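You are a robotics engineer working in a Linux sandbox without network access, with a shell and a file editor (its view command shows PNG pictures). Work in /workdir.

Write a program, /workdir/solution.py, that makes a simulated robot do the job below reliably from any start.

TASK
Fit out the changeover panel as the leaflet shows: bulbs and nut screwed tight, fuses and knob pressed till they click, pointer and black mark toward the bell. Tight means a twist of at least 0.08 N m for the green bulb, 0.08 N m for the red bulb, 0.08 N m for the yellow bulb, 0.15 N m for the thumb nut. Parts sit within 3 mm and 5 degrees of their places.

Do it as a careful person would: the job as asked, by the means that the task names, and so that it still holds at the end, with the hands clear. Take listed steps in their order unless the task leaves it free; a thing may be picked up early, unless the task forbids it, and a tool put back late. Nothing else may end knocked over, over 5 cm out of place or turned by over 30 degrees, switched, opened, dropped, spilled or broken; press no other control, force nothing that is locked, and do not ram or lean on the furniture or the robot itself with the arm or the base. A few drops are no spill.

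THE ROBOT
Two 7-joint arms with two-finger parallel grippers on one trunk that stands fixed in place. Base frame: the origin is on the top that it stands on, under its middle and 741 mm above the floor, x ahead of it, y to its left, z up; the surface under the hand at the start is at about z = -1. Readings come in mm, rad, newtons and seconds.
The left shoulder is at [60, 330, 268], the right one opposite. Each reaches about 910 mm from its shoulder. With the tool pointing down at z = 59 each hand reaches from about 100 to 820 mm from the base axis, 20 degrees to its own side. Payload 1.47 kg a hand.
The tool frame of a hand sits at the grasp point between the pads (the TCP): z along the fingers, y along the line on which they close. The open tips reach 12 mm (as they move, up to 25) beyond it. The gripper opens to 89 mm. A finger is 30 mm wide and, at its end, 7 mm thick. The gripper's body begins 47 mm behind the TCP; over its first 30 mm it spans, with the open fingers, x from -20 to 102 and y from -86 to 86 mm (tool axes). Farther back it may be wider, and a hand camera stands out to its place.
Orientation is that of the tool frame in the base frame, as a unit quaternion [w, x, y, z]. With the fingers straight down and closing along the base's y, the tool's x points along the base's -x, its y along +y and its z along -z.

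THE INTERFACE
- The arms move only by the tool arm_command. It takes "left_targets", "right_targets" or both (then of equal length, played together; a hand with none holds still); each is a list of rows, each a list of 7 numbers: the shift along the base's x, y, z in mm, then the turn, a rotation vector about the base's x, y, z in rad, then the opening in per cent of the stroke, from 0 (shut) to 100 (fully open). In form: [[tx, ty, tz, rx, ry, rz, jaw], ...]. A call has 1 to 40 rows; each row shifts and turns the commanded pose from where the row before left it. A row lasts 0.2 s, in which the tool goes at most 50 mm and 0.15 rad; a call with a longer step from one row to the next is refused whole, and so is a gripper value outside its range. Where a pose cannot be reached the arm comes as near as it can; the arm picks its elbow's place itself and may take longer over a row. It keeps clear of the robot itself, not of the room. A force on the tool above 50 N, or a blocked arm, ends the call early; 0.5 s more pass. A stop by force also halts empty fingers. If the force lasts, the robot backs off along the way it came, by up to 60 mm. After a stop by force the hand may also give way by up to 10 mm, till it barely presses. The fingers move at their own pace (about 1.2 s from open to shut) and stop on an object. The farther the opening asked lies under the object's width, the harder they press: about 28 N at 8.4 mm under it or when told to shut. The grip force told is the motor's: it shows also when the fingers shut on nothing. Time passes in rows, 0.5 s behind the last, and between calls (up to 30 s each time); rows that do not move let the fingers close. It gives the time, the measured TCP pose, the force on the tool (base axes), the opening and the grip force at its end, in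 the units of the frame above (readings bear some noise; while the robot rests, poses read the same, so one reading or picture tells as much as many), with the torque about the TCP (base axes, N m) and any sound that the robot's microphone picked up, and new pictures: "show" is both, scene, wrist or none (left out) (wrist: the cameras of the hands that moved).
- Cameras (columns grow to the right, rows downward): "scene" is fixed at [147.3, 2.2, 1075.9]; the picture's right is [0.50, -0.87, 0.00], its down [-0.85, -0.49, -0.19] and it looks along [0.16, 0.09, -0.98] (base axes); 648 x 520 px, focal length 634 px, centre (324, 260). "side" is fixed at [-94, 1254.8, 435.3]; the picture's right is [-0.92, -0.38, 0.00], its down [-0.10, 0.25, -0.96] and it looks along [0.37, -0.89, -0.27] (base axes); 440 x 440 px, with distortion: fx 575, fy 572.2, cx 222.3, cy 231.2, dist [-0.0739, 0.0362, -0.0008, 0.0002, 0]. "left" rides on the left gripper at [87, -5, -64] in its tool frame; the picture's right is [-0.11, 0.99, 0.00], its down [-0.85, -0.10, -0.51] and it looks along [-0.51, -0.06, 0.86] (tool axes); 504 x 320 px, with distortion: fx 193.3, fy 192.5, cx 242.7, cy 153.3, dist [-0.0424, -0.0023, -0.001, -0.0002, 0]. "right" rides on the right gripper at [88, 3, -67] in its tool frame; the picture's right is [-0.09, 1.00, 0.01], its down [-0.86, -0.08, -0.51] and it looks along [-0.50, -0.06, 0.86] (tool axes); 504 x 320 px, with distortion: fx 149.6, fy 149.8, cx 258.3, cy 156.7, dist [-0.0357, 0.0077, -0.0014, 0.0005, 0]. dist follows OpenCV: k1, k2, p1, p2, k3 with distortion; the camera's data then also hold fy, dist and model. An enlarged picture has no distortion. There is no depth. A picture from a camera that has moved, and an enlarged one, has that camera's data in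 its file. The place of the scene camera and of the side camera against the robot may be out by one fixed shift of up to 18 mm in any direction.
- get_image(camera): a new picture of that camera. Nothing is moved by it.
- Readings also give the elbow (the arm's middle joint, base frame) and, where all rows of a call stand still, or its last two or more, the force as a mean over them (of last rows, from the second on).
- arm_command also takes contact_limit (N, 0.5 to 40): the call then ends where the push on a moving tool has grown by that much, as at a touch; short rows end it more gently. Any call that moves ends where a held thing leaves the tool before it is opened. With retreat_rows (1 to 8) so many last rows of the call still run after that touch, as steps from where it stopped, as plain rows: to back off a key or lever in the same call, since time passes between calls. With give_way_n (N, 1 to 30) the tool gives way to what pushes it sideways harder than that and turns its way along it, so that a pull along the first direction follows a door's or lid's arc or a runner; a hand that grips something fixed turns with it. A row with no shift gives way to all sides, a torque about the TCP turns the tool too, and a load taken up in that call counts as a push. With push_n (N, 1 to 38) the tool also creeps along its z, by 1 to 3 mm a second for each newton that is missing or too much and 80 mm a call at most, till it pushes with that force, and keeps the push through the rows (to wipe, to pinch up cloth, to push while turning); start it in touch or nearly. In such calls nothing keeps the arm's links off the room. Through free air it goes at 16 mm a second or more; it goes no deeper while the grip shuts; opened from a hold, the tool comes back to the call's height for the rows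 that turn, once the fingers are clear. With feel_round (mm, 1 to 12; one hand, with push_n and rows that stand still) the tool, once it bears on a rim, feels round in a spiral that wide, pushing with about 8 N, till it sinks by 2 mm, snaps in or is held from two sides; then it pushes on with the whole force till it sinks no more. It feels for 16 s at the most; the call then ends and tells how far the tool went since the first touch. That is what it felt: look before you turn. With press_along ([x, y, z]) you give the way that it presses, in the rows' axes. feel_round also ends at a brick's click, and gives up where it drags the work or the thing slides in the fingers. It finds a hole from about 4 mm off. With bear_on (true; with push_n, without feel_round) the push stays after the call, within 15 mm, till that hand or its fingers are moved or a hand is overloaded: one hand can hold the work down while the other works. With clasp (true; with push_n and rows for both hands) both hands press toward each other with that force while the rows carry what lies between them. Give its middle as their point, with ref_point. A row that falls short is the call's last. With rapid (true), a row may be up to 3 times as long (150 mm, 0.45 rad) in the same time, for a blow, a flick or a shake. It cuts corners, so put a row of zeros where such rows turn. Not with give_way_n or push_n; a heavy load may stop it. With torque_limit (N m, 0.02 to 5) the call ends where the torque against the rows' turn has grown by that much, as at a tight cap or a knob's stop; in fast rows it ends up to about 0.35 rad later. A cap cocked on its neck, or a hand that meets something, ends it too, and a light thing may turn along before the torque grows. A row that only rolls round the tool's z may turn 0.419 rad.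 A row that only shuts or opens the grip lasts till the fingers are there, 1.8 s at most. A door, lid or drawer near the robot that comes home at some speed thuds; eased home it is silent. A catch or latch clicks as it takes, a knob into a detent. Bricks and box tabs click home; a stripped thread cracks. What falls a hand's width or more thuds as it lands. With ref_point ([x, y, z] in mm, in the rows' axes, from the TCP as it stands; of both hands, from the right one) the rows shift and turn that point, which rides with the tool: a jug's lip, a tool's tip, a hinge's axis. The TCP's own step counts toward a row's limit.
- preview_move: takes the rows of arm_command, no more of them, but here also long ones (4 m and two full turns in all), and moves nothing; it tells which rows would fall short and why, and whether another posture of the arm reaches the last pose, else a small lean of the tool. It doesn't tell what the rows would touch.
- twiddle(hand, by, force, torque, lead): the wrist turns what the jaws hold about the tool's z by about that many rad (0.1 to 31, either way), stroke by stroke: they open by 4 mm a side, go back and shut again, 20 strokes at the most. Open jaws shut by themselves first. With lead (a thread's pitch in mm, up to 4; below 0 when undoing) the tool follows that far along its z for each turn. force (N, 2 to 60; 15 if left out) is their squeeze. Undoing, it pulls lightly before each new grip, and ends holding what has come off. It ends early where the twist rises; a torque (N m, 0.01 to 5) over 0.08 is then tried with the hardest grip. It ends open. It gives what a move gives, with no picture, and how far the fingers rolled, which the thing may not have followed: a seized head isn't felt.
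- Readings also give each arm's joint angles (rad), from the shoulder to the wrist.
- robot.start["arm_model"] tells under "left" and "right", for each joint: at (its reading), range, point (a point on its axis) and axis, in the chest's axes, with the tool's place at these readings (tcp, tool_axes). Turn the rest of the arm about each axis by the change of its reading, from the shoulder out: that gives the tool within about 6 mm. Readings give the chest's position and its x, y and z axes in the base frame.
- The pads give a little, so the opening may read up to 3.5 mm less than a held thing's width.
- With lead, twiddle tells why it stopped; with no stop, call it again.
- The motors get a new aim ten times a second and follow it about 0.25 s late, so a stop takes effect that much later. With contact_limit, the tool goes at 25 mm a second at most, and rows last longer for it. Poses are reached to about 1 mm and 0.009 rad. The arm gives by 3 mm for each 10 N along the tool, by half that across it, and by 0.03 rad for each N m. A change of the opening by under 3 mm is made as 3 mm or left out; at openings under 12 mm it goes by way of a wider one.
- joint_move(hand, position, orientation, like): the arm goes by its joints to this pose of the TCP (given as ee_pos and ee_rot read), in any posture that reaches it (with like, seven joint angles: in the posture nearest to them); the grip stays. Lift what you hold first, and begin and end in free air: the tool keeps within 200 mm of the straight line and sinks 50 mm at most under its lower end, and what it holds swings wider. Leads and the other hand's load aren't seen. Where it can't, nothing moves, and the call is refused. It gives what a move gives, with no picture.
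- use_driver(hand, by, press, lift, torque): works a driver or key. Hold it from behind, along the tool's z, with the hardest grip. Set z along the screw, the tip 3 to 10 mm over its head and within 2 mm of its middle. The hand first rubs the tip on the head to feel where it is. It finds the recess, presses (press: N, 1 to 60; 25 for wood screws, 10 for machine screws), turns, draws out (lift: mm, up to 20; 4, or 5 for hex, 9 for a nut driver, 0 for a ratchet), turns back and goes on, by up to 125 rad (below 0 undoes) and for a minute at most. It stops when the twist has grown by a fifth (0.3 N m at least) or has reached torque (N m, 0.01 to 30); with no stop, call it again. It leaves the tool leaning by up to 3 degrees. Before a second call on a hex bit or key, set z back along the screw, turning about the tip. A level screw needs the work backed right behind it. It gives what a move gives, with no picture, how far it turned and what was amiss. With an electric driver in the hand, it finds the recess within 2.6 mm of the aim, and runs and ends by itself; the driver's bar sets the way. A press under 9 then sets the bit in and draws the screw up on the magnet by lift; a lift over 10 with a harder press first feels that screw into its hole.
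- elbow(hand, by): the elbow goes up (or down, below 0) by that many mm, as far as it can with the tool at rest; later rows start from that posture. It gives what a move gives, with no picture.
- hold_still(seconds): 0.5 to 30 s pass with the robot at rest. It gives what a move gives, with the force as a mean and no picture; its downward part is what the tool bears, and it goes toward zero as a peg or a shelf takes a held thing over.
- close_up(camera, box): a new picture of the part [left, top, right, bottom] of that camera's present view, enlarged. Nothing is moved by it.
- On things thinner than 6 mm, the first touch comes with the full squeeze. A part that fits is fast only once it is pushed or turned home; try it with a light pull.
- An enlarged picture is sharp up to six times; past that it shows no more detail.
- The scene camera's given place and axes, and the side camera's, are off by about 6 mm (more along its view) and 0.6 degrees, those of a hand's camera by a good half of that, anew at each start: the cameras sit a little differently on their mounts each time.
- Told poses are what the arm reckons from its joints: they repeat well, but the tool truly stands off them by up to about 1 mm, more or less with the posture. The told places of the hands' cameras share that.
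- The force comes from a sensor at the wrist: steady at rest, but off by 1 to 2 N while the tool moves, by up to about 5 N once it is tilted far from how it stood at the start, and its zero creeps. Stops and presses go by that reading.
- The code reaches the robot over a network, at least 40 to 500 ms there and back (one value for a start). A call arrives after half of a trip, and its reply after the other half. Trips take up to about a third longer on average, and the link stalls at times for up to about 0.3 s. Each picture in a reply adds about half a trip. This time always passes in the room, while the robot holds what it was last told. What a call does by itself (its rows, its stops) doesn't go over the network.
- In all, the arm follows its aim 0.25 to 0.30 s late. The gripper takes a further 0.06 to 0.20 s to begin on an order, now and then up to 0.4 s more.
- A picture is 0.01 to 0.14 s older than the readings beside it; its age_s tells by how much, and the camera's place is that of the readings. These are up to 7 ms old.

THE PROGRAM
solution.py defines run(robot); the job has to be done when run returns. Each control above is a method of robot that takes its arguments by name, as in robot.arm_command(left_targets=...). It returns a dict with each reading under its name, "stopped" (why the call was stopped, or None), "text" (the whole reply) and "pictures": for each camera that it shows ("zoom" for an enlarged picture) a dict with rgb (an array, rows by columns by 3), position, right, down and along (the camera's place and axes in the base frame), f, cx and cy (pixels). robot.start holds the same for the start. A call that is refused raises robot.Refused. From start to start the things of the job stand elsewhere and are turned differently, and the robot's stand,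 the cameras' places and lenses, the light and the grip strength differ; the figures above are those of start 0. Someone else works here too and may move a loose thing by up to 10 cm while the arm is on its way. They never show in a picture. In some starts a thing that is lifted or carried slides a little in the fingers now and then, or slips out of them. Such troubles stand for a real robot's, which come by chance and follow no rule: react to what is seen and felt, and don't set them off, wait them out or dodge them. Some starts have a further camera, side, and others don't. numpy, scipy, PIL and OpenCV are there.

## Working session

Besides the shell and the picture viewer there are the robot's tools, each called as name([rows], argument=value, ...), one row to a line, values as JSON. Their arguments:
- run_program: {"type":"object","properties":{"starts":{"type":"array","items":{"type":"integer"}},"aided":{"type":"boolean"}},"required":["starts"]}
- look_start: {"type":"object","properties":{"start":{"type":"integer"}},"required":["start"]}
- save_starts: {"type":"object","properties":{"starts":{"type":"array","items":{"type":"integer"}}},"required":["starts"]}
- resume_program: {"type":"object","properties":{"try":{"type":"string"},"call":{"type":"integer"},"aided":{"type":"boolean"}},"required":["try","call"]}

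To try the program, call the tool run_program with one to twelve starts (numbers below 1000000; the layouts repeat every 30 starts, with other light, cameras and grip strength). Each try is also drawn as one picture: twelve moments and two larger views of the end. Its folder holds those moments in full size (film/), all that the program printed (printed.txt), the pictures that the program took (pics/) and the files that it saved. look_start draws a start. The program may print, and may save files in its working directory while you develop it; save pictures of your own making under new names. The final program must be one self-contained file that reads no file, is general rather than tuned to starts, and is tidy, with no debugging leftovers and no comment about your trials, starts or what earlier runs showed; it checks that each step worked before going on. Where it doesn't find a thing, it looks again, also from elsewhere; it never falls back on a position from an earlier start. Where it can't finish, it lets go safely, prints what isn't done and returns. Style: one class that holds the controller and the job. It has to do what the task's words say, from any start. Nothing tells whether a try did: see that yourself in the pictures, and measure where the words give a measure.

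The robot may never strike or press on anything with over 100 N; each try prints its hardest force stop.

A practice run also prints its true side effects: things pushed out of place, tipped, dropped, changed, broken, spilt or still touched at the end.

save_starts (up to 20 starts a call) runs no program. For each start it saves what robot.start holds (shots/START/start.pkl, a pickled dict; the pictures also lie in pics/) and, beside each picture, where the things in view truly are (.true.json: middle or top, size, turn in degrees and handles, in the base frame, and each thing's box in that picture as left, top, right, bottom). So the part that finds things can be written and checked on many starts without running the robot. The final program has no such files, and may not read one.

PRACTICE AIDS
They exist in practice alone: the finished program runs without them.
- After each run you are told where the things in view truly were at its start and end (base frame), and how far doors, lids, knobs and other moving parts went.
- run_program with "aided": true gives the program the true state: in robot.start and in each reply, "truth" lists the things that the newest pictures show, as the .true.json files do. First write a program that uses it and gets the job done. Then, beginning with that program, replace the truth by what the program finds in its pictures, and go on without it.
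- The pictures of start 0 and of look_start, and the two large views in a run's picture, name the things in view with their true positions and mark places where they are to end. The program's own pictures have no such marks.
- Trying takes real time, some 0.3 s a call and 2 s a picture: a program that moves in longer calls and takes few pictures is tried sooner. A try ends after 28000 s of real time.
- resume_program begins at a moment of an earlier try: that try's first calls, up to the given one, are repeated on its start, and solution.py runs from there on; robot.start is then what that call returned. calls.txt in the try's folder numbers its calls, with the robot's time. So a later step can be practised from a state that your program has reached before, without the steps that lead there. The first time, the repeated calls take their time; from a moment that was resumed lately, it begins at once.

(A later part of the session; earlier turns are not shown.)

```bash
cd /workdir && cat src/d_arm.py src/e_motion.py
```

```text
# ---------------------------------------------------------------- arms and hands

STROKE = 88.8
# Balls that fill the right arm's links, which the left arm mirrors:
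# (joints before the link, x, y, z from the shoulder at zero angles, radius).
LINK_BALLS = np.array([
    (0, 0, 0, -230, 50), (0, 0, 0, -175, 48), (0, 0, 0, -120, 48), (1, 0, 0, -60, 50),
    (1, 0, 0, 0, 52), (1, 0, 40, 0, 50),
    (2, 0, 80, 0, 50), (2, 0, 80, 55, 45), (2, 0, 50, 110, 48), (2, 0, 0, 135, 48), (2, 0, 0, 185, 46),
    (3, 15, 0, 240, 48), (3, 52, 0, 293, 50), (3, 52, -35, 293, 46),
    (4, 52, -75, 293, 44), (4, 20, -80, 330, 40), (4, -20, -65, 370, 46), (4, -25, 0, 385, 48),
    (4, -25, 0, 435, 44),
    (5, -25, -5, 485, 46), (5, -25, -50, 530, 38), (5, -25, -68, 585, 36), (5, -25, -62, 635, 42),
    (6, -25, -15, 635, 44), (6, -25, 30, 635, 44), (6, -63, 0, 635, 44), (6, -101, 0, 625, 46),
    (6, -101, 0, 665, 44), (6, -101, 0, 710, 44)], float)


def tip_reach(opening):
    """How far the fingertips stand beyond the TCP; their links swing them forward as they shut."""
    return np.sqrt(55.0 ** 2 - (35.5 - (STROKE - opening) / 2) ** 2) - 30.0


def make_arm(model, chest):
    """An arm's joint axes and tool pose at zero angles, in the base frame."""
    tool = shift(*model["tcp"])
    tool[:3, :3] = Rotation.from_matrix(np.transpose(model["tool_axes"])).as_matrix()
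    axes = np.array(model["axis"]) @ chest[:3, :3].T
    arm = SimpleNamespace(axes=axes / norm(axes)[:, None], points=apply(chest, model["point"]),
                          tool=chest @ tool, limits=np.array(model["range"]).T)
    links = link_poses(arm, -np.array([model["at"]]))[0]
    arm.axes = np.einsum("kij,kj->ki", links[:7, :3, :3], arm.axes)
    arm.points = np.array([apply(link, point) for link, point in zip(links, arm.points)])
    arm.tool = links[7] @ arm.tool
    arm.shoulder = arm.points[1]
    arm.side = np.sign(arm.shoulder[1])
    arm.balls = arm.shoulder + LINK_BALLS[:, 1:4] * [1, -arm.side, 1]
    return arm


def link_poses(arm, angles):
    """For each row of joint angles, how each of the eight links has moved from zero angles."""
    poses = np.tile(np.eye(4), (len(angles), 8, 1, 1))
    for joint, (axis, point) in enumerate(zip(arm.axes, arm.points)):
        cross = np.cross(np.eye(3), axis)
        angle = angles[:, joint, None, None]
        move = poses[:, 0].copy()
        move[:, :3, :3] += np.sin(angle) * cross + (1 - np.cos(angle)) * (cross @ cross)
        move[:, :3, 3] = point - move[:, :3, :3] @ point
        poses[:, joint + 1] = poses[:, joint] @ move
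    return poses


def tool_poses(arm, angles):
    return link_poses(arm, np.atleast_2d(angles))[:, 7] @ arm.tool


def link_centres(arm, angles):
    links = link_poses(arm, np.atleast_2d(angles))[:, LINK_BALLS[:, 0].astype(int)]
    return np.einsum("nbij,bj->nbi", links[..., :3, :3], arm.balls) + links[..., :3, 3]


def solve_joints(arm, goals, seeds, rounds=30):
    """Joint angles near the seeds that put the tool at the goal poses, and which of them do."""
    angles = np.array(seeds, float)
    ease = np.array([1, 1, 0.3, 1, 1, 1, 1])
    for _ in range(rounds):
        links = link_poses(arm, angles)
        tool = links[:, 7] @ arm.tool
        twist = Rotation.from_matrix(goals[:, :3, :3] @ tool[:, :3, :3].transpose(0, 2, 1)).as_rotvec()
        error = np.c_[(goals[:, :3, 3] - tool[:, :3, 3]) / 300, twist]
        axes = np.einsum("nkij,kj->nki", links[:, :7, :3, :3], arm.axes)
        pivots = np.einsum("nkij,kj->nki", links[:, :7, :3, :3], arm.points) + links[:, :7, :3, 3]
        rates = np.concatenate([np.cross(axes, tool[:, None, :3, 3] - pivots) / 300, axes], 2)
        eased = rates * ease[:, None]
        step = (eased @ np.linalg.solve(rates.transpose(0, 2, 1) @ eased + 0.002 * np.eye(6),
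                                        error[..., None]))[..., 0]
        angles += step * np.minimum(1, 0.4 / (np.abs(step).max(1, keepdims=True) + 1e-9))
        angles[:, :6] = np.clip(angles[:, :6], arm.limits[0, :6] + 0.08, arm.limits[1, :6] - 0.08)
    angles[:, 6] = (angles[:, 6] + np.pi) % (2 * np.pi) - np.pi
    return angles, (norm(error) < 0.002) & (np.abs(angles[:, 6]) < arm.limits[1, 6] - 0.15)


def seed_joints(arm, goals, swing):
    """Postures to start solving from: toward the wrist's goal, the elbow swung outward."""
    wrist = goals[:, :3, 3] - 247 * goals[:, :3, 2] - arm.shoulder
    seeds = np.tile([0, 0, -swing, 2.3, 0, 1.0, 0], (len(goals), 1))
    seeds[:, 0] = -arm.side * np.arctan2(wrist[:, 1], wrist[:, 0]) + swing
    seeds[:, 1] = (norm(wrist[:, :2]) - 480) / 280
    return seeds


def straight_legs(arm, start, goal):
    """Postures up to the goal, so close together that the tool swings and sinks little between them."""
    track = tool_poses(arm, np.linspace(start, goal, 21))[:, :3, 3]
    swing = norm(track - np.linspace(track[0], track[-1], 21)).max()
    if swing < 120 and track[:, 2].min() > min(track[0, 2], track[-1, 2]) - 25:
        return [goal]
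    return straight_legs(arm, start, (start + goal) / 2) + straight_legs(arm, (start + goal) / 2, goal)


def shortest_way(arm, postures, is_free, climb):
    """The shortest chain of free legs from the first posture to the second, where height counts climb times."""
    tools = tool_poses(arm, postures)[:, :3, 3] * [1, 1, climb]
    lengths = 1 + norm(postures[:, None] - postures) + norm(tools[:, None] - tools) / 150
    is_open = {}
    for _ in range(800):
        onward, chain = dijkstra(lengths, indices=1, return_predecessors=True)[1], [0]
        while onward[chain[-1]] > 0:
            chain.append(onward[chain[-1]])
        for a, b in zip(chain, chain[1:]):
            if (a, b) not in is_open:
                count = 3 + int(np.abs(postures[b] - postures[a]).max() / 0.03)
                is_open[a, b] = is_free(np.linspace(postures[a], postures[b], count)).all()
            if not is_open[a, b]:
                lengths[a, b] = lengths[b, a] = np.inf
                break
        else:
            return list(postures[chain]) if chain[1:] else []
    return []


def hand_balls(opening):
    """Balls (x, y, z, radius in the tool frame) that fill a hand; all but the fingers' are generous."""
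    tip, gap = tip_reach(opening), opening / 2
    finger = [(x, gap + y, tip, 0) for x in (-15, 15) for y in (0, 6)]
    finger += [(x, gap + 3.5, tip - z, 3.5) for x in (-11.5, -4, 4, 11.5) for z in (3.5, 10)]
    finger += [(x, gap + 5.5, tip - z, 6) for x in (-9, 0, 9) for z in (18, 28)]
    finger += [(x, gap + 10, tip - 43, 11) for x in (-6, 6)]
    finger += [(0, gap + 22, tip - 57, 17), (0, gap + 28, tip - 74, 19)]
    side = np.array(finger + [(0, 30, -66, 25), (0, 22, -95, 34), (0, 14, -130, 43), (-52, 12, -110, 28)])
    middle = [(0, 0, -66, 24), (0, 0, -170, 50), (96, 0, -74, 25), (70, 0, -97, 15), (50, 0, -115, 15)]
    return np.vstack([side, side * [1, -1, 1, 1], middle])


def hand_screens(opening):
    """Convex solids (tool frame) of a hand that its own camera cannot see through."""
    tip, gap = tip_reach(opening), opening / 2
    pad = box(32, 8, tip - 40, tip + 1, 0, gap + 4.6)
    link = np.vstack([box(20, 12, tip - 10, tip - 10, 0, gap + 7), box(34, 24, tip - 40, tip - 40, 0, gap + 13),
                      box(36, gap + 32, tip - 80, tip - 62, 0, gap / 2 + 28)])
    return [pad, pad * [1, -1, 1], link, link * [1, -1, 1], box(50, 108, -150, -44)]


def pinches(way, attitude):
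    """Tool poses of one attitude that pinch a grip's face, in the grip's frame, and the cost of each."""
    face = way.face @ attitude[:3, :3]
    aside, deep = (grid.reshape(-1, 1) for grid in np.mgrid[-12:12.1:1.5, 4:34:1.0])
    across, tip = face[:, 0].mean() + aside, face[:, 2].min() + deep

    def inside(points):
        return np.minimum(15 - np.abs(points[:, 0] - across), tip - points[:, 2])

    firmness = np.clip(inside(face) / 4, 0, 1).mean(1)
    usable = (firmness > 0.05) & (tip[:, 0] < face[:, 2].max() + 8)
    if way.avoid is not None:
        usable &= inside(way.avoid @ attitude[:3, :3]).max(1) < -1.2
    poses = np.tile(attitude, (len(tip), 1, 1))
    poses[:, :3, 3] = apply(attitude, np.c_[across, 0 * tip, tip - tip_reach(way.width)])
    return poses[usable], way.cost + 0.01 * np.abs(aside[usable, 0]) - 0.6 * np.log(firmness[usable])


# ---------------------------------------------------------------- obstacles

def obstacle(pose, points):
    """The upright box around points, or the cylinder where they are a round body."""
    low, high = points.min(0), points.max(0)
    half = (high - low) / 2
    is_round = norm((points - low - half)[:, :2]).max() < 1.01 * half[:2].min()
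    return inverse(pose @ shift(*(low + half))), half, is_round


def gaps(obstacles, points, far=150):
    """Distance from each point to the nearest obstacle, up to far; below zero inside one."""
    nearest = np.full(points.shape[:-1], float(far))
    flat = points.reshape(-1, 3)
    middle = flat.mean(0)
    extent = norm(flat - middle).max()
    for into, half, is_round in obstacles:
        if norm(np.maximum(np.abs(apply(into, middle)) - half, 0)) > extent + far:
            continue
        local = apply(into, points)
        over = np.abs(local) - half
        if is_round:
            over[..., 0], over[..., 1] = norm(local[..., :2]) - half[0], -1e3
        nearest = np.minimum(nearest, norm(np.maximum(over, 0)) + np.minimum(over.max(-1), 0))
    return nearest


def carried(poses, points):
    """The points (rows) as each of the poses places them."""
    return np.einsum("nij,bj->nbi", poses[:, :3, :3], points[:, :3]) + poses[:, None, :3, 3]


FEET = np.array([(60, 330, 0), (60, -330, 0)])
TRUNK = [obstacle(np.eye(4), lathe((53, 0), (53, 80))),
         obstacle(np.eye(4), box(194, 60, 75, 110, -12)),
         obstacle(shift(0, 0, 100) @ turn(Y, -14), box(60, 50, 0, 660)),
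         obstacle(np.eye(4), box(170, 200, 700, 870, -120)),
         *(obstacle(shift(*foot), lathe((65, -15), (65, 22))) for foot in FEET)]


def guard_room(poses, opening):
    """How much nearer to an arm's foot the robot would let the hand come, at each pose."""
    tip, gap = tip_reach(opening), opening / 2
    side = np.array([(7, gap + 2, tip - 11, 23), (-9, gap + 2, tip - 9, 20), (0, gap + 27, tip - 69, 23),
                     (0, 49, -48, 25), (-42, 11, -89, 24), (101, 8, -77, 16), (0, 14, -130, 40), (0, 0, -175, 45)])
    hand = np.vstack([side, side * [1, -1, 1, 1]])
    foot = np.array([(17, 0, 63, 60), (-28, 0, 65, 61), (15, 0, 135, 50), (-9, 0, 142, 57), (7, 0, 189, 54)])
    spans = norm(carried(poses, hand)[:, :, None, None] - FEET[:, None] - foot[:, :3])
    return ((spans - foot[:, 3]).min((2, 3)) - hand[:, 3]).min(1)


def beside_foot(poses):
    """Which poses lie close to the foot of an arm or of the mast."""
    return norm(poses[..., None, :2, 3] - np.vstack([FEET, 0 * Z])[:, :2]).min(-1) < 150


def above(poses, height):
    """Tool poses lifted by height; beside a foot they also draw back the way that the hand leans."""
    lifted = raised(poses, height)
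    lifted[..., :2, 3] -= height * beside_foot(poses)[..., None] * poses[..., :2, 2]
    return lifted


def guard_cost(poses, opening):
    """Grows steeply as the way down to each pose nears what the robot allows beside an arm's foot."""
    room = np.min([guard_room(above(poses, height), opening) for height in (0, 20, 50)], 0)
    return 4 * np.exp(-room / 3)


# ---------------------------------------------------------------- the controller and the job

HANDS = ("left", "right")
PARKED = np.array([-2.85, 0.15, 1.75, 2.13, -0.15, 1.08, -1.8])  # hand, elbow and shoulder all turned outward
HOVER = 70.0
TRIES = 8
GIVE = 0.3  # mm by which the arm yields sideways to each newton
FINE = (4, 3, 2, 1.5, 1, 0.7)


def cost_of(choice):
    return choice.cost


def has_clicked(part):
    """Whether the last sound since a part came into its place was that of its catch taking."""
    return part.sounds[-1:] in (["snap"], ["click"])


class Fitter:
    """Drives both arms, keeps track of where things lie, and fits the parts one after another."""

    def __init__(self, robot):
        self.robot = robot
        self.state = robot.start
        self.table = 0.0
        self.fixtures = {}
        self.parts = []
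        self.held = dict.fromkeys(HANDS)
        self.last_seen = self.backdrop = self.unsearched = self.in_shadow = None
        self.leads, self.doubtful, self.bound_for, self.failed_at = [], [], [], []
        self.jaws = {hand: self.width(hand) for hand in HANDS}
        self.aims = {hand: self.tool(hand) for hand in HANDS}
        self.sounds = []
        self.setbacks = 0
        self.chance = np.random.default_rng(0)
        chest = shift(*self.state["chest position"])
        self.arms = {hand: make_arm(self.state["arm_model"][hand], chest) for hand in HANDS}
        self.lenses = {name: self.state["pictures"].get(name) or robot.get_image(camera=name)["pictures"][name]
                       for name in (*HANDS, "scene")}
        self.mounts = {name: inverse(self.carrier(name)) @ camera_pose(lens)
                       for name, lens in self.lenses.items()}

    # ------------------------------------------------------------ readings

    def tool(self, hand):
        pose = shift(*self.state[hand + "_ee_pos"])
        pose[:3, :3] = Rotation.from_quat(np.roll(self.state[hand + "_ee_rot"], -1)).as_matrix()
        return pose

    def carrier(self, camera):
        return self.tool(camera) if camera in HANDS else np.eye(4)

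    def joints(self, hand):
        return np.array(self.state[hand + "_joint angles"])

    def width(self, hand):
        return self.state[hand + "_grip_width"]

    def force(self, hand):
        return np.array(self.state[hand + "_force"])

    def record(self, hand, reply, aim):
        """Keeps a move's readings, the sounds heard in it and the pose that the hand is now told to hold."""
        self.state = dict(reply, stopped=reply["stopped"] or " ".join(re.findall("out of reach", reply["text"])))
        self.sounds += re.findall("snap|click|pop", " ".join(re.findall("heard:.*", reply["text"])))
        is_off = aim is None or norm(step_to(aim, self.tool(hand)) * [1, 1, 1, 100, 100, 100]) > 2
        self.aims[hand] = self.tool(hand) if is_off and (aim is None or self.state["stopped"]) else aim

    # ------------------------------------------------------------ clearances and postures

    def things(self, ignore=()):
        """What stands low on the table, but for the parts in the hands and those to ignore."""
        ignore = [id(part) for part in (*ignore, *self.held.values())]
        things = [(part.kind, part.pose) for part in self.parts if id(part) not in ignore]
        things += [(kind, pose) for kind, pose in self.fixtures.items() if kind != "leaflet"]
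        return [obstacle(pose, solid) for kind, pose in things for solid in SHAPES[kind].solids]

    def obstacles(self, ignore=()):
        return self.things(ignore) + self.tall()

    def tall(self):
        """The trunk, the leaflet and the wall behind it."""
        leaflet = self.fixtures.get("leaflet")
        if leaflet is None:
            return [*TRUNK, obstacle(np.eye(4), box(400, 1000, 0, 270, 790))]
        return [*TRUNK, obstacle(leaflet @ LEAFLET_LEAN, box(432, 316, -80, 4, 0, 152)),
                obstacle(leaflet, box(3000, 400, 0, 2000, 0, 320))]

    def hand_room(self, poses, opening, obstacles, load=None):
        """How far the hand, with the load's balls, stays from table and obstacles at each pose."""
        balls = hand_balls(opening) if load is None else np.vstack([hand_balls(opening), load])
        centres = carried(poses, balls)
        return (np.minimum(gaps(obstacles, centres), centres[..., 2] - self.table) - balls[:, 3]).min(1)

    def arm_balls(self, hand, angles, opening):
        """Centres, radii and link numbers of the larger balls of an arm and its hand."""
        balls = hand_balls(opening)
        balls = balls[balls[:, 3] > 5]
        centres = np.concatenate([link_centres(self.arms[hand], angles),
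                                  carried(tool_poses(self.arms[hand], angles), balls)], 1)
        return centres, np.r_[LINK_BALLS[:, 4], balls[:, 3]], np.r_[LINK_BALLS[:, 0], [7] * len(balls)]

    def arm_room(self, hand, angles, opening, other_angles=PARKED):
        """How far the arm stays from the room, from itself and from the other arm in each posture."""
        centres, radii, links = self.arm_balls(hand, angles, opening)
        other = self.arm_balls(HANDS[hand == "left"], other_angles, STROKE)[0]

        def apart(mine, theirs, their_centres):
            spans = norm(centres[:, mine, None] - their_centres[:, None, theirs])
            return (spans - radii[mine, None] - radii[theirs]).min((1, 2))

        swung = (links > 1) & (links < 7)
        free = np.minimum(gaps(self.tall(), centres[:, swung]), centres[:, swung, 2] - self.table - 65)
        return np.min([(free - radii[swung]).min(1) - 5,
                       apart((links > 4) & (links < 7), links < 3, centres) - 26,
                       apart(links == 7, links < 3, centres) - 22,
                       apart(links == 7, (links > 2) & (links < 6), centres) + 10,
                       apart(links > 2, radii > 20, other) - 20], 0)

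    def postures(self, hand, poses, opening, lift=0.0, leeway=0.0):
        """For each pose, the best posture lift above it from which it is reached, and its cost."""
        arm, swings = self.arms[hand], (0.0, 0.8, -0.8)
        goals = np.concatenate([poses] * len(swings))
        low, fits = solve_joints(arm, goals, np.vstack([seed_joints(arm, poses, swing) for swing in swings]))
        high, also = solve_joints(arm, above(goals, lift), low, rounds=8)
        fits &= also & (np.abs(high - low).max(1) < 0.8)
        guard = guard_cost(goals, opening)
        fits &= guard < 8 + 4 * leeway
        cost = np.full(len(goals), np.inf)
        if fits.any():
            room = np.minimum(self.arm_room(hand, low[fits], opening), self.arm_room(hand, high[fits], opening))
            slack = np.minimum(low[fits] - arm.limits[0], arm.limits[1] - low[fits])
            cost[fits] = (np.where(room > -leeway, np.exp(-room / 20), np.inf) + guard[fits]
                          + np.exp(-slack / 0.2).sum(1) + 0.1 * (low[fits][:, [2, 4]] ** 2).sum(1)
                          + 0.5 * np.exp(-(low[fits, 5] / 0.3) ** 2))
        for pose in self.failed_at:
            cost += 1.5 * np.exp(-np.square((goals - pose)[:, :3] / [0.4, 0.4, 0.4, 20]).sum((1, 2)))
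        best = cost.reshape(len(swings), -1).argmin(0) * len(poses) + np.arange(len(poses))
        return high[best], cost[best]

    def load_balls(self, hand):
        part = self.held[hand]
        if part is None:
            return None
        points = SHAPES[part.kind].points
        points = apply(part.in_hand, points[::max(1, len(points) // 40) | 1])
        return np.c_[points, np.full(len(points), 2.0)]

    def route(self, hand, goal):
        """Postures to pass through, the goal last, so that the arm touches nothing; none if there is no way."""
        arm, ends, opening = self.arms[hand], np.array([self.joints(hand), goal]), self.width(hand)
        things = [*self.things(), obstacle(shift(0, 0, self.table), box(3000, 3000, -50, 30))]
        load, other = self.load_balls(hand), self.joints(HANDS[hand == "left"])

        def rooms(angles):
            poses = tool_poses(arm, angles)
            return np.c_[self.hand_room(poses, opening, things, load),
                         self.hand_room(poses, opening, self.tall(), load),
                         guard_room(poses, opening), self.arm_room(hand, angles, opening, other)]

        def is_free(angles, at_ends=rooms(ends)):
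            """Which postures have ample room; only near an end of the way may it be as tight as it is there."""
            away = np.maximum(norm(angles[:, None] - ends) - 0.15, 0)[..., None]
            needed = np.minimum((at_ends - 3 + away * [40, 30, 10, 10]).min(1), [25, 20, 10, 10])
            return (rooms(angles) > needed).all(1)

        line = np.linspace(*ends, 5)
        lifted = [solve_joints(arm, raised(tool_poses(arm, line), height), line, rounds=8)[0]
                  for height in (40, 80, 140, 220)]
        scatter = line + self.chance.normal(size=(80, 5, 7)) * np.linspace(0.1, 0.9, 80)[:, None, None]
        stops = np.clip(np.vstack([*lifted, *scatter]), arm.limits[0] + 0.1, arm.limits[1] - 0.1)
        way = shortest_way(arm, np.vstack([ends, stops[is_free(stops)]]), is_free, 1 if load is None else 4)
        return [posture for leg in zip(way, way[1:]) for posture in straight_legs(arm, *leg)]

    # ------------------------------------------------------------ moving

    def rows(self, hand, steps, **options):
        """Moves the tool by steps. With options it goes straight down, and the readings tell how far."""
        jaw = min(100.0, 100 * self.jaws[hand] / STROKE)
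        targets = [[*map(float, step), jaw] for step in steps]
        reply = self.robot.arm_command(**{hand + "_targets": targets}, **options)
        aim = nudged(self.aims[hand], np.sum(steps, 0))
        if options:
            aim[2, 3] = reply[hand + "_ee_pos"][2]
        self.record(hand, reply, None if "feel_round" in options else aim)

    def set_jaws(self, hand, opening):
        self.jaws[hand] = max(0.0, float(opening))
        self.rows(hand, np.zeros((2, 6)))

    def glide(self, hand, goal, pace=25.0, **options):
        """Moves the tool straight to a pose at up to pace mm a row; says whether nothing stopped it."""
        step = step_to(self.aims[hand], goal)
        count = int(min(39, max(norm(step[:3]) / pace, norm(step[3:]) / 0.1) + 1))
        self.rows(hand, [step / count] * count + [0 * step], **options)
        return not self.state["stopped"]

    def lift(self, hand, height, pace=25.0):
        self.glide(hand, above(self.aims[hand], height), pace)

    def push(self, hand, force, unloaded, count=6, **options):
        """Bears straight down with a force, giving way to what the force has gained sideways over unloaded."""
        steps = np.zeros((count, 6))
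        aside = (self.force(hand) - unloaded)[:2]
        if norm(aside) > 1 and not options:
            steps[0, :2] = GIVE * aside
        self.rows(hand, steps, push_n=force, press_along=[0, 0, -1], **options)

    def park(self):
        if not all(self.travel(hand, PARKED) for hand in HANDS):
            raise RuntimeError("an arm finds no free way aside")

    def hover(self, hand, pose):
        """Brings the tool over a pose, in a posture from which it can go straight down to it."""
        self.bound_for = [pose]
        postures, costs = self.postures(hand, pose[None], self.width(hand), HOVER, leeway=4)
        if costs[0] == np.inf or not self.travel(hand, postures[0]):
            raise RuntimeError("the " + hand + " arm finds no free way there")

    def swing(self, hand, start, goal, splits=3):
        """Makes one move by the joints; where the robot refuses it whole, in halves."""
        pose = tool_poses(self.arms[hand], goal)[0]
        quaternion = np.roll(Rotation.from_matrix(pose[:3, :3]).as_quat(), 1)
        try:
            self.record(hand, self.robot.joint_move(hand=hand, position=pose[:3, 3].tolist(),
                                                    orientation=quaternion.tolist(), like=goal.tolist()), pose)
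        except self.robot.Refused:
            if not splits:
                raise
            self.swing(hand, start, (start + goal) / 2, splits - 1)
            self.swing(hand, (start + goal) / 2, goal, splits - 1)
        if self.state["stopped"]:
            raise RuntimeError(self.state["stopped"])

    def travel(self, hand, goal):
        """Goes by the joints to a posture, after the other arm has made way; says whether there was a way."""
        if goal is not PARKED:
            self.travel(HANDS[hand == "left"], PARKED)
        if np.abs(self.joints(hand) - goal).max() < (0.2 if goal is PARKED else 0.002):
            return True
        way = self.route(hand, goal)
        LOG("way", hand, tool_poses(self.arms[hand], np.reshape(way, (-1, 7)))[:, :3, 3].round().astype(int).tolist())
        for posture in way:
            self.swing(hand, self.joints(hand), posture)
        self.rows(hand, np.zeros((1, 6)))
        return bool(way)
```

```bash
cd /workdir && cat src/f_look.py src/g_plan.py
```

```text
    # ------------------------------------------------------------ looking

    def camera(self, name):
        return self.carrier(name) @ self.mounts[name]

    def screens(self, camera):
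        solids = hand_screens(self.width(camera)) if camera in HANDS else []
        return [apply(inverse(self.mounts[camera]), solid) for solid in solids]

    def look(self, camera, points, margin=10.0):
        """An enlarged view that takes in the points and margin mm around them."""
        lens, pose = self.lenses[camera], self.camera(camera)
        size = np.array(lens["rgb"].shape[1::-1])
        local = apply(inverse(pose), np.atleast_2d(points))
        depth = np.maximum(local[:, 2:], 20.0)
        pixels = [lens["cx"], lens["cy"]] + lens["f"] * local[:, :2] / depth
        low, high = (pixels - margin * lens["f"] / depth).min(0), (pixels + margin * lens["f"] / depth).max(0)
        half = size / 2 * np.clip(((high - low) / size).max(), 1 / 6, 1)
        middle = np.clip((low + high) / 2, half, size - half)
        frame = np.rint(np.r_[middle - half, middle + half]).astype(int).tolist()
        picture = self.robot.close_up(camera=camera, box=frame)["pictures"]["zoom"]
        return make_view(picture, pose, self.screens(camera))

    def overview(self, camera):
        """A camera's whole view in fine detail, blended from nine enlarged pictures."""
        lens, zoom = self.lenses[camera], 2.6
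        size = np.array(lens["rgb"].shape[1::-1])
        whole = {"f": zoom * lens["f"], "cx": zoom * lens["cx"], "cy": zoom * lens["cy"]}
        total = 0
        for corner in itertools.product((0, 0.5, 1), repeat=2):
            low = np.array(corner) * size * (1 - 1 / zoom)
            frame = np.rint(np.r_[low, low + size / zoom]).astype(int).tolist()
            tile = self.robot.close_up(camera=camera, box=frame)["pictures"]["zoom"]
            scale = whole["f"] / tile["f"]
            offset = [whole[key] - 0.5 - scale * (tile[key] - 0.5) for key in ("cx", "cy")]
            fade = np.outer(*(np.bartlett(count + 2)[1:-1] for count in tile["rgb"].shape[:2]))
            layers = np.dstack([tile["rgb"] * fade[..., None], fade]).astype(np.float32)
            total = total + cv2.warpAffine(layers, np.c_[scale * np.eye(2), offset],
                                           tuple((zoom * size).astype(int)))
        whole["rgb"] = total[..., :3] / (total[..., 3:] + 1e-9)
        return make_view(whole, self.camera(camera), self.screens(camera))

    def viewpoints(self, hand, target, distance, tilts):
        """Tool poses from which the hand's camera faces the target, with their postures and costs."""
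        mount = self.mounts[hand]
        aim = shift(*-apply(mount, [0, -0.15 * distance, distance]))
        poses = np.array([shift(*target) @ turn(Z, yaw) @ turn(Y, tilt) @ DOWN @ aim
                          for tilt in tilts for yaw in range(0, 360, 20)])
        postures, costs = self.postures(hand, poses, STROKE)
        costs += 3 * (gaps(self.tall(), np.linspace(target, (poses @ mount)[:, :3, 3], 16)[3:]).min(0) < 20)
        return poses, postures, np.where(self.hand_room(poses, STROKE, self.obstacles()) > 30, costs, np.inf)

    def views_around(self, hand, target, distance, margin, count):
        """Views of a target from a hand's camera, each from the side that differs most from those before."""
        poses, postures, costs = self.viewpoints(hand, target, distance, (-10, 15, 45))
        costs += min(self.setbacks, 3) * self.chance.uniform(0, 0.3, len(costs))
        eyes = (poses @ self.mounts[hand])[:, :3, 3]
        novelty = 1.6 - np.abs(poses[:, 2, 0] - 0.3)
        views = []
        self.set_jaws(hand, STROKE)
        for _ in range(count + 4):
            choice = np.argmax(3 * novelty - costs - 0.1 * norm(postures - self.joints(hand)))
            if len(views) < count and costs[choice] < np.inf and self.travel(hand, postures[choice]):
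                turns = np.array([norm(step_to(pose, poses[choice])[3:]) for pose in poses])
                change = np.minimum(turns, 1.6) / 2 + norm(eyes - eyes[choice]) / distance
                novelty = np.minimum(novelty, change) if views else change
                views.append(self.look(hand, target, margin))
            costs[choice] = np.inf
        return views

    def screened(self, view, subject=None):
        """The view, told that the panel and the parts, all but its subject, may stand in its way."""
        things = [(part.kind, part.pose) for part in self.parts if part is not subject]
        things += [("panel", self.fixtures["panel"])] * (subject != "panel")
        view = copy.copy(view)
        view.screens = view.screens + [hull_planes(apply(inverse(view.pose) @ pose, solid))
                                       for kind, pose in things for solid in SHAPES[kind].solids]
        return view

    def find_panel(self, view, spot=(340, 0), radius=380):
        """Seeks the panel within radius of a spot on the table; gives its pose, or None."""
        for _, pose in search(SHAPES["panel"], stances("panel"), view, np.r_[spot, self.table], radius, 4, 3):
            pose, match = fit_pose(SHAPES["panel"], pose, [view], [20, 20, 25, 0.012, 0.012, 0.1],
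                                   (12, 12, 8, 6, 4, 3, 2, 1.5, 1))
            LOG("calib", match, pose[:3, 3], heading(pose[:, 0]))
            if match > 0.62:
                return pose
        return None

    def seek_panel(self):
        """Seeks the panel from high up with the hands' cameras; gives its pose."""
        for y, hand in itertools.product((0, 150, -150), HANDS):
            for view in self.views_around(hand, np.array([330, y, self.table]), 380, 300, 1):
                pose = self.find_panel(view)
                if pose is not None:
                    return pose
        raise RuntimeError("it is nowhere to be seen")

    def find_tall(self, kind, view, spot, extent, step):
        """Notes where a tall thing stands, if the view shows it within extent (x and y) of a spot."""
        spots = spot + np.mgrid[-extent[0]:extent[0] + 1:step, -extent[1]:extent[1] + 1:step, :1].reshape(3, -1).T
        found = [hit for one in spots for hit in search(SHAPES[kind], stances(kind), view, one, 0.7 * step, 4)]
        score, pose = max(found, key=lambda hit: hit[0])
        pose, match = fit_pose(SHAPES[kind], pose, [view], [20, 20, 0, 0, 0, 0.1], (12, 8, 6, 4, 3, 2))
        LOG("tall", kind, score, match, pose[:3, 3], heading(pose[:, 0]))
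        DRAW("tall", view, (kind, pose))
        if score + match > 0.8:
            self.fixtures[kind] = pose

    def find_leaflet(self, view):
        self.find_tall("leaflet", view, np.array([630, 0, self.table]), (50, 400), 100)

    def find_clutter(self, view):
        """Finds what stands on either side of the leaflet, with a hand's camera where the view fails."""
        leaflet = self.fixtures.get("leaflet", shift(640, 0, self.table) @ turn(Z, -90))
        for kind, hand in zip(CLUTTER, HANDS):
            spot = apply(leaflet, [-500 * self.arms[hand].side, 40, 0])
            self.find_tall(kind, view, spot, (150, 150), 50)
            if kind not in self.fixtures:
                for nearer in self.views_around(hand, spot, 420, 200, 1):
                    self.find_tall(kind, nearer, spot, (150, 150), 25)

    def calibrate(self):
        """Finds the panel's pose, the table's height and how the hands' cameras truly sit."""
        model, shots = SHAPES["panel"], []
        for hand in HANDS:
            for view in self.views_around(hand, middle_of("panel", self.fixtures["panel"]), 270, 105, 4):
                panel = self.find_panel(view, self.fixtures["panel"][:2, 3], 120)
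                if panel is not None:
                    self.fixtures["panel"] = panel
                    shots.append((hand, view.pose @ inverse(self.mounts[hand]), view))
        if any(sum(shot[0] == hand for shot in shots) < 2 for hand in HANDS):
            raise RuntimeError("the hands' cameras do not find the panel")
        panel = self.fixtures["panel"]
        panel = shift(*panel[:3, 3]) @ turn(Z, heading(panel[:, 0]))

        def unpack(steps):
            steps = steps.reshape(-1, 6)
            mounts = {hand: nudged(self.mounts[hand], step) for hand, step in zip(HANDS, steps[1:])}
            return nudged(panel, steps[0]), mounts, steps[3:]

        def sightings(steps):
            pose, mounts, play = unpack(steps)
            return [(model, inverse(nudged(tool, step) @ mounts[hand]) @ pose, view)
                    for (hand, tool, view), step in zip(shots, play)]

        spread = [8, 8, 8, 0, 0, 0.02] + ([4] * 3 + [0.008] * 3) * 2 + ([0.3] * 3 + [0.001] * 3) * len(shots)
        steps, matches = adjust(sightings, spread, (8, 6, 4, 3, 2, 1.5, 1, 1, 0.7))
        LOG("calibrated", steps.reshape(-1, 6) * [1, 1, 1, 1e3, 1e3, 1e3], np.array(matches))
        if np.mean(matches) < 0.6:
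            raise RuntimeError("the views of the panel disagree")
        self.fixtures["panel"], mounts, _ = unpack(steps)
        self.table = self.fixtures["panel"][2, 3]
        self.mounts.update(mounts)


    # ------------------------------------------------------------ keeping track of things

    def missing(self):
        """Kind and colour of each thing whose whereabouts are unknown."""
        wanted = [(place.kind, place.colour) for place in SEATS] + [(kind, None) for kind in BLOCKS]
        for part in self.parts:
            wanted.remove((part.kind, part.colour))
        return wanted

    def loose(self, place):
        return [part for part in self.parts
                if (part.kind, part.colour) == (place.kind, place.colour) and part.seat is None]

    def seated(self, place):
        return [part for part in self.parts if part.seat is place]

    def lacks(self, place):
        return not self.loose(place) + self.seated(place)

    def forget(self, part):
        self.parts = [other for other in self.parts if other is not part]
        self.last_seen = middle_of(part.kind, part.pose)

    def move_panel(self, pose):
        for part in self.parts:
            if part.seat is not None:
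                part.pose = pose @ inverse(self.fixtures["panel"]) @ part.pose
        self.fixtures["panel"] = pose

    def take_note(self, things):
        """Adds those of the things that are missing and stand where nothing else does."""
        for thing in things:
            if ((thing.kind, thing.colour) in self.missing()
                    and gaps(self.obstacles(), middle_of(thing.kind, thing.pose)) > 4):
                LOG("found", thing.kind, thing.colour, thing.worth, middle_of(thing.kind, thing.pose))
                self.parts.append(thing)

    def take_stock(self, view, spots, radius):
        """Takes note of the missing things that the view shows around the spots; gives the doubtful ones."""
        for count in (3, 12):
            found = [thing for kind in sorted({kind for kind, _ in self.missing()}) for spot in spots
                     for thing in detect(kind, view, np.r_[spot[:2], self.table], radius, count, self.obstacles())]
            found.sort(key=worth_of, reverse=True)
            self.take_note(thing for thing in found if thing.worth > 1.1)
        return [thing for thing in found if 0.6 < thing.worth <= 1.1]

    def changes(self, view):
        """Spots where the scene differs from how it first looked, and no known part accounts for that."""
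        kernel = np.ones((7, 7), np.uint8)
        excess = np.maximum(view.tone - cv2.dilate(self.backdrop.tone, kernel),
                            cv2.erode(self.backdrop.tone, kernel) - view.tone)
        changed = (excess.max(2) > 0.1).astype(np.float32)
        for kind, pose in self.backdrop.things + [(part.kind, part.pose) for part in self.parts]:
            if kind in GRIPS:
                ring = cv2.convexHull(pixels_of(view, apply(pose, SHAPES[kind].points)).astype(np.int32))
                cv2.fillConvexPoly(changed, ring, 0)
                cv2.polylines(changed, [ring], True, 0, 16)
        spots = np.stack(np.meshgrid(np.arange(-60, 760, 5), np.arange(-760, 760, 5), self.table + 20), -1)[:, :, 0]
        weight = sample(cv2.GaussianBlur(changed, (0, 0), 12), pixels_of(view, spots))
        peaks = (weight == ndimage.maximum_filter(weight, 15)) & (weight > 0.12)
        spots, weight = spots[peaks], weight[peaks]
        if self.last_seen is not None:
            weight /= 1 + (norm((spots - self.last_seen)[:, :2]) / 200) ** 2
        return [spot for spot in spots[np.argsort(-weight)[:20]] if self.in_sight(view, spot[None])]

    def in_sight(self, view, points):
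        """Which points the view takes in, with no arm and nothing tall before them."""
        eye = view.pose[:3, 3]
        local = apply(inverse(view.pose), points)
        clear = in_picture(view, project(view, local), 20) & ~behind(view.screens, np.zeros(3), local, -3.0)
        rays = points[:, None] + np.linspace(0.02, 0.75, 30)[:, None] * (eye - points)[:, None]
        clear &= gaps(self.tall(), rays).min(1) > 15
        for hand in HANDS:
            centres, radii, _ = self.arm_balls(hand, self.joints(hand), STROKE)
            for centre, radius in zip(centres[0], radii):
                if norm(centre - eye) > 200:
                    clear &= norm(rays - centre).min(1) > radius + 25
        return clear

    def survey(self, view=None):
        """Finds the panel and the loose things anew with the scene camera; hidden ones are kept in mind."""
        if view is None:
            self.park()
            view = self.overview("scene")
            panel = self.find_panel(view)
            if panel is not None and norm(step_to(panel, self.fixtures["panel"]) * [1, 1, 0, 0, 0, 150]) > 3:
                self.move_panel(shift(*panel[:2, 3], self.table) @ turn(Z, heading(panel[:, 0])))
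        before = [part for part in self.parts if part.seat is None]
        self.parts = [part for part in self.parts if part.seat is not None]
        self.take_note(part for part in before
                       if fit_pose(SHAPES[part.kind], part.pose, [view], [2, 2, 0, 0, 0, 0], (3, 2, 1))[1] > 0.72)
        self.doubtful = self.take_stock(view, list(itertools.product((130, 480), (-540, -180, 180, 540))), 190)
        self.take_note(part for part in before if not self.in_sight(view, part.pose[None, :3, 3]))
        spots = np.array([(x, y, self.table + 10) for x in range(-40, 621, 30) for y in range(-630, 631, 30)])
        self.unsearched = spots[gaps(self.tall(), spots) > 15]
        self.in_shadow = ~self.in_sight(view, self.unsearched)
        view.things = [(part.kind, part.pose) for part in self.parts]
        self.backdrop = self.backdrop or view
        self.leads = self.changes(view)[:3]
        LOG("leads", np.array(self.leads).round().tolist(), self.missing())
        DRAW("survey", view, *[(part.kind, part.pose) for part in self.parts])

    def examine(self, place, spot):
        """Looks at a spot from three sides, and takes note of the place's part if it rests there in any way."""
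        home = self.fixtures["panel"] @ place.poses[0]
        core = apply(home, [0, 0, 3])
        obstacles = [one for one in self.obstacles() if gaps([one], np.array([core, core + 9 * Z])).min() > 0]
        heights = [0]
        if gaps(obstacles, np.r_[spot[:2], self.table + 15]) < 30:
            heights.append(BOARD_TOP)
        if norm((spot - core)[:2]) < 40:
            heights.append(place.poses[0][2, 3] + place.rest)
        floors = [np.r_[spot[:2], self.table + height] for height in heights]
        target = floors[-1] + 10 * Z
        hand = max(HANDS, key=lambda hand: np.exp(-self.viewpoints(hand, target, 210, (-10, 15, 45))[2]).sum())
        views = [self.screened(view) for view in self.views_around(hand, target, 210, 55, 3)]
        part = locate(place.kind, place.colour, views, floors, obstacles) if views else None
        [DRAW(f"examine{k}", view, *[(part.kind, part.pose)] * bool(part)) for k, view in enumerate(views) if part]
        if part is None or part.worth < 0.5 + 0.2 / len(views):
            return
        LOG("examined", part.kind, part.worth, middle_of(part.kind, part.pose), tilt_of(part.pose))
        part.is_examined = True
        self.parts.append(part)
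        offset = (part.pose - home)[:3, 3]
        if (norm(offset[:2]) < 2.5 and offset[2] < place.rest + 3
                and skew(part.kind, part.pose, self.home_of(place, part.pose)) < 4 + place.rest):
            part.seat = place

    def seek(self, place):
        """Seeks a place's part with the hands' cameras: where the scene camera hints at it, then all over."""
        hints = [middle_of(part.kind, part.pose) for part in self.doubtful
                 if (part.kind, part.colour) == (place.kind, place.colour)]
        spots = self.leads + hints[:2] + [self.last_seen] * (self.last_seen is not None)
        for k, spot in enumerate(spots):
            if self.lacks(place) and all(norm((spot - other)[:2]) > 20 for other in spots[:k]):
                LOG("examine", spot)
                self.examine(place, spot)
        for _ in range(12):
            if self.lacks(place) and len(self.unsearched):
                self.search_on(place)
        if self.lacks(place):
            raise RuntimeError("it is nowhere to be seen")

    def search_on(self, place):
        """Looks with a hand's camera at the likeliest stretch of the table that is still unsearched."""
        spots = self.unsearched
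        odds = (0.05 + self.in_shadow) * np.exp(-norm((spots[:, :2] - [300, 0]) / [260, 500]) ** 4)
        if self.last_seen is not None:
            odds += np.exp(-(norm(spots[:, :2] - self.last_seen[:2]) / 120) ** 2)
        spot = spots[np.argmax(np.exp(-(norm(spots[:, None] - spots) / 100) ** 2) @ odds)]
        choices = [(cost + abs(pose[2, 0] - 0.35), hand, posture) for hand in HANDS for distance in (250, 320)
                   for pose, posture, cost in zip(*self.viewpoints(hand, spot, distance, (-20, 0, 20, 45)))]
        cost, hand, posture = min(choices, key=lambda choice: choice[0])
        done = norm(spots - spot) < (45 if cost < np.inf else 100)
        LOG("search", spot, hand, cost, self.missing())
        if cost < np.inf and self.travel(hand, posture):
            self.set_jaws(hand, STROKE)
            view = self.look(hand, spot, 130)
            hints = [part for part in self.take_stock(view, [spot], 150)
                     if (part.kind, part.colour) == (place.kind, place.colour)]
            DRAW("search", view, *[(part.kind, part.pose) for part in self.parts])
            done |= self.in_sight(view, spots) & (np.abs(spots - spot).max(1) < 140)
            if hints and self.lacks(place):
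                self.examine(place, middle_of(place.kind, hints[0].pose))
        self.unsearched, self.in_shadow = spots[~done], self.in_shadow[~done]

    # ------------------------------------------------------------ planning a carry

    def tip_room(self, poses, opening, obstacles):
        """How far the fingers' ends stay from the obstacles at each pose."""
        balls = hand_balls(opening)
        balls = balls[balls[:, 3] < 7]
        return (gaps(obstacles, carried(poses, balls), 15) - balls[:, 3]).min(1)

    def body_cost(self, poses, opening, obstacles):
        """Grows as the hand comes near to things on its way down to each pose; its tips count only at the top."""
        balls = hand_balls(opening)
        body = balls[balls[:, 3] > 7]
        stages = ((0, body), (HOVER / 2, body), (HOVER, balls))
        centres = np.concatenate([carried(above(poses, lift), some) for lift, some in stages], 1)
        radii = np.concatenate([some[:, 3] for _, some in stages])
        room = (np.minimum(gaps(obstacles, centres), centres[..., 2] - self.table) - radii).min(1)
        return np.where(room > 2, np.exp(-np.abs(room) / 8), np.inf)

    def best_pinch(self, way, attitude, ends, obstacles):
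        """Cost, opening and tool pose of the best pinch in one attitude, for a grip's frame at both its ends."""
        poses, costs = pinches(way, attitude)
        corners = box(30, way.width + 14, *[tip_reach(way.width)] * 2)
        clear = np.all([carried(end @ poses, corners)[..., 2].min(1) > self.table + 1.5 for end in ends], 0)
        poses, costs, best = poses[clear], costs[clear], (np.inf, None, None)
        for gap in (9, 5, 2.5) if clear.any() else ():
            opening = min(way.width + 2 * gap, STROKE)
            room = np.min([self.tip_room(ends[0] @ poses, opening, obstacles),
                           self.tip_room(ends[0] @ poses, way.width, obstacles),
                           self.tip_room(ends[1] @ poses, way.width + 4, obstacles)], 0)
            total = costs + np.where(room > 1, 2 * np.exp(-room / 2), np.inf) + 2 * np.exp(-gap / 2)
            if beside_foot(ends[0]):
                total += guard_cost(ends[0] @ poses, opening) / 2
            if total.min() < best[0]:
                best = total.min(), opening, poses[total.argmin()]
            if best[0] < costs.min() + 0.2:
                break
        return best

    def holds(self, kind, start, goal, obstacles):
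        """For each attitude of the hand that suits both poses of a part, the best pinch."""
        found = []
        stride = 5 if degrees_between(start[2, :3], goal[2, :3]) > 30 or beside_foot(start) else 15
        for way in GRIPS[kind]:
            for tilt, frame in itertools.product(range(-180, 180, stride), way.frames):
                attitude = turn(Y, tilt) @ DOWN
                ends = np.array([start, goal]) @ frame
                leans = np.degrees(np.arccos(np.clip(-(ends @ attitude)[:, 2, 2], -1, 1)))
                if leans.max() > 66 or np.abs(ends[:, 2, 1]).max() > 0.4:
                    continue
                cost, opening, pose = self.best_pinch(way, attitude, ends, obstacles)
                if cost < np.inf:
                    cost += np.square(leans / 80).sum() + 3 * np.abs(ends[:, 2, 1]).sum()
                    found.append(SimpleNamespace(pose=frame @ pose, width=way.width, opening=opening, cost=cost))
        return found

    def reach_costs(self, hand, holds, poses, obstacles):
        """What it costs to have each hold (rows) on a part at each of its poses (columns)."""
        tools = np.array([poses @ hold.pose for hold in holds])
        costs = np.array([self.body_cost(row, hold.opening, obstacles) for hold, row in zip(holds, tools)])
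        openings = np.array([[hold.opening] for hold in holds])
        for opening in np.unique(openings):
            free = (costs < np.inf) & (openings == opening)
            if free.any():
                costs[free] += self.postures(hand, tools[free], opening, HOVER)[1]
        return costs

    def carries(self, part, starts, goals):
        """For each goal pose, the best hand and hold that take the part there from one of the starts."""
        obstacles = self.obstacles([part])
        holds = self.holds(part.kind, starts[0], goals[0], obstacles)
        best = [SimpleNamespace(part=part, goal=goal, cost=np.inf, is_last=False) for goal in goals]
        for hand in HANDS if holds else ():
            taking = self.reach_costs(hand, holds, starts, obstacles).min(1) + [hold.cost for hold in holds]
            order = [k for k in np.argsort(taking)[:max(10, 60 // len(goals))] if taking[k] < np.inf]
            if order:
                costs = taking[order, None] + self.reach_costs(hand, [holds[k] for k in order], goals, obstacles)
                for carry, column in zip(best, costs.T):
                    if column.min() < carry.cost:
                        carry.cost, carry.hand, carry.hold = column.min(), hand, holds[order[column.argmin()]]
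        return best

    def free_spots(self, part):
        """Roomy spots that are easy to reach, near the part, and amid things, so surely on the table."""
        spots = np.array([(x, y, self.table) for x in range(150, 561, 20) for y in range(-620, 621, 20)])
        things = [*self.backdrop.things, *self.fixtures.items()]
        bounds = hull_planes(np.vstack([apply(pose, SHAPES[kind].points) for kind, pose in things])[:, :2])
        spots = spots[(spots[:, :2] @ bounds[:, :2].T + bounds[:, 2]).max(1) < 0]
        room = gaps(self.obstacles([part]), spots + 5 * Z, 90)
        reach = np.min([np.abs(norm((spots - arm.shoulder)[:, :2]) - 420) for arm in self.arms.values()], 0)
        merit = room - 0.15 * reach - 0.1 * norm(spots - part.pose[:3, 3])
        merit[room < min(55, room.max())] = -np.inf
        chosen = []
        while len(chosen) < 6 and merit.max() > -np.inf:
            chosen.append(spots[merit.argmax()])
            merit[norm(spots - chosen[-1]) < 130] = -np.inf
        return chosen

    def staging(self, part, goals):
        """The best carry of a part to a free spot of the table, from where it is easily taken to a goal."""
        stops = np.array([shift(*spot) @ pose for spot in self.free_spots(part)
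                          for pose in lying(part.kind, stances(part.kind)[0], range(0, 360, 30))])
        firsts = self.carries(part, part.pose[None], stops)
        for first, second in zip(firsts, self.carries(part, goals[::1 + len(goals) // 20], stops)):
            first.cost = 0.5 * first.cost + second.cost + 0.7 + norm((first.goal - part.pose)[:3, 3]) / 600
        return min(firsts, key=cost_of)

    def tipping(self, part):
        """The carry that leaves a fallen part leaning least, so that it comes to rest more upright."""
        spots = self.free_spots(part)[:3]
        for tilt, height in ((20, 0), (45, 0), (55, 40 * (part.kind == "gong")), (90, 0)):
            stops = [np.array([shift(*spot) @ raised(pose, height) for spot in spots
                               for pose in lying(part.kind, turn(axis, tilt), range(0, 360, 30))])
                     for axis in (X, Y, -X, -Y)]
            best = min((carry for goals in stops for carry in self.carries(part, part.pose[None], goals)), key=cost_of)
            if best.cost < np.inf:
                break
        return best

    def plan(self, place):
        """The next carry for a place: of a part right there, or first to a handier pose on the table."""
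        goals = self.fixtures["panel"] @ place.poses
        parts = self.loose(place)
        best = min((carry for part in parts for carry in self.carries(part, part.pose[None], goals)), key=cost_of)
        best.is_last = True
        if place.kind in MARKED and tilt_of(best.part.pose) > 45:
            best.cost = np.inf
        if best.cost > (3.5 if place.kind == "fuse" else 2.5):
            best = min([best, *(self.staging(part, goals) for part in parts)], key=cost_of)
        if best.cost == np.inf:
            best = self.tipping(parts[0])
        if best.cost == np.inf:
            raise RuntimeError("no hand can take it where it lies")
        return best
```

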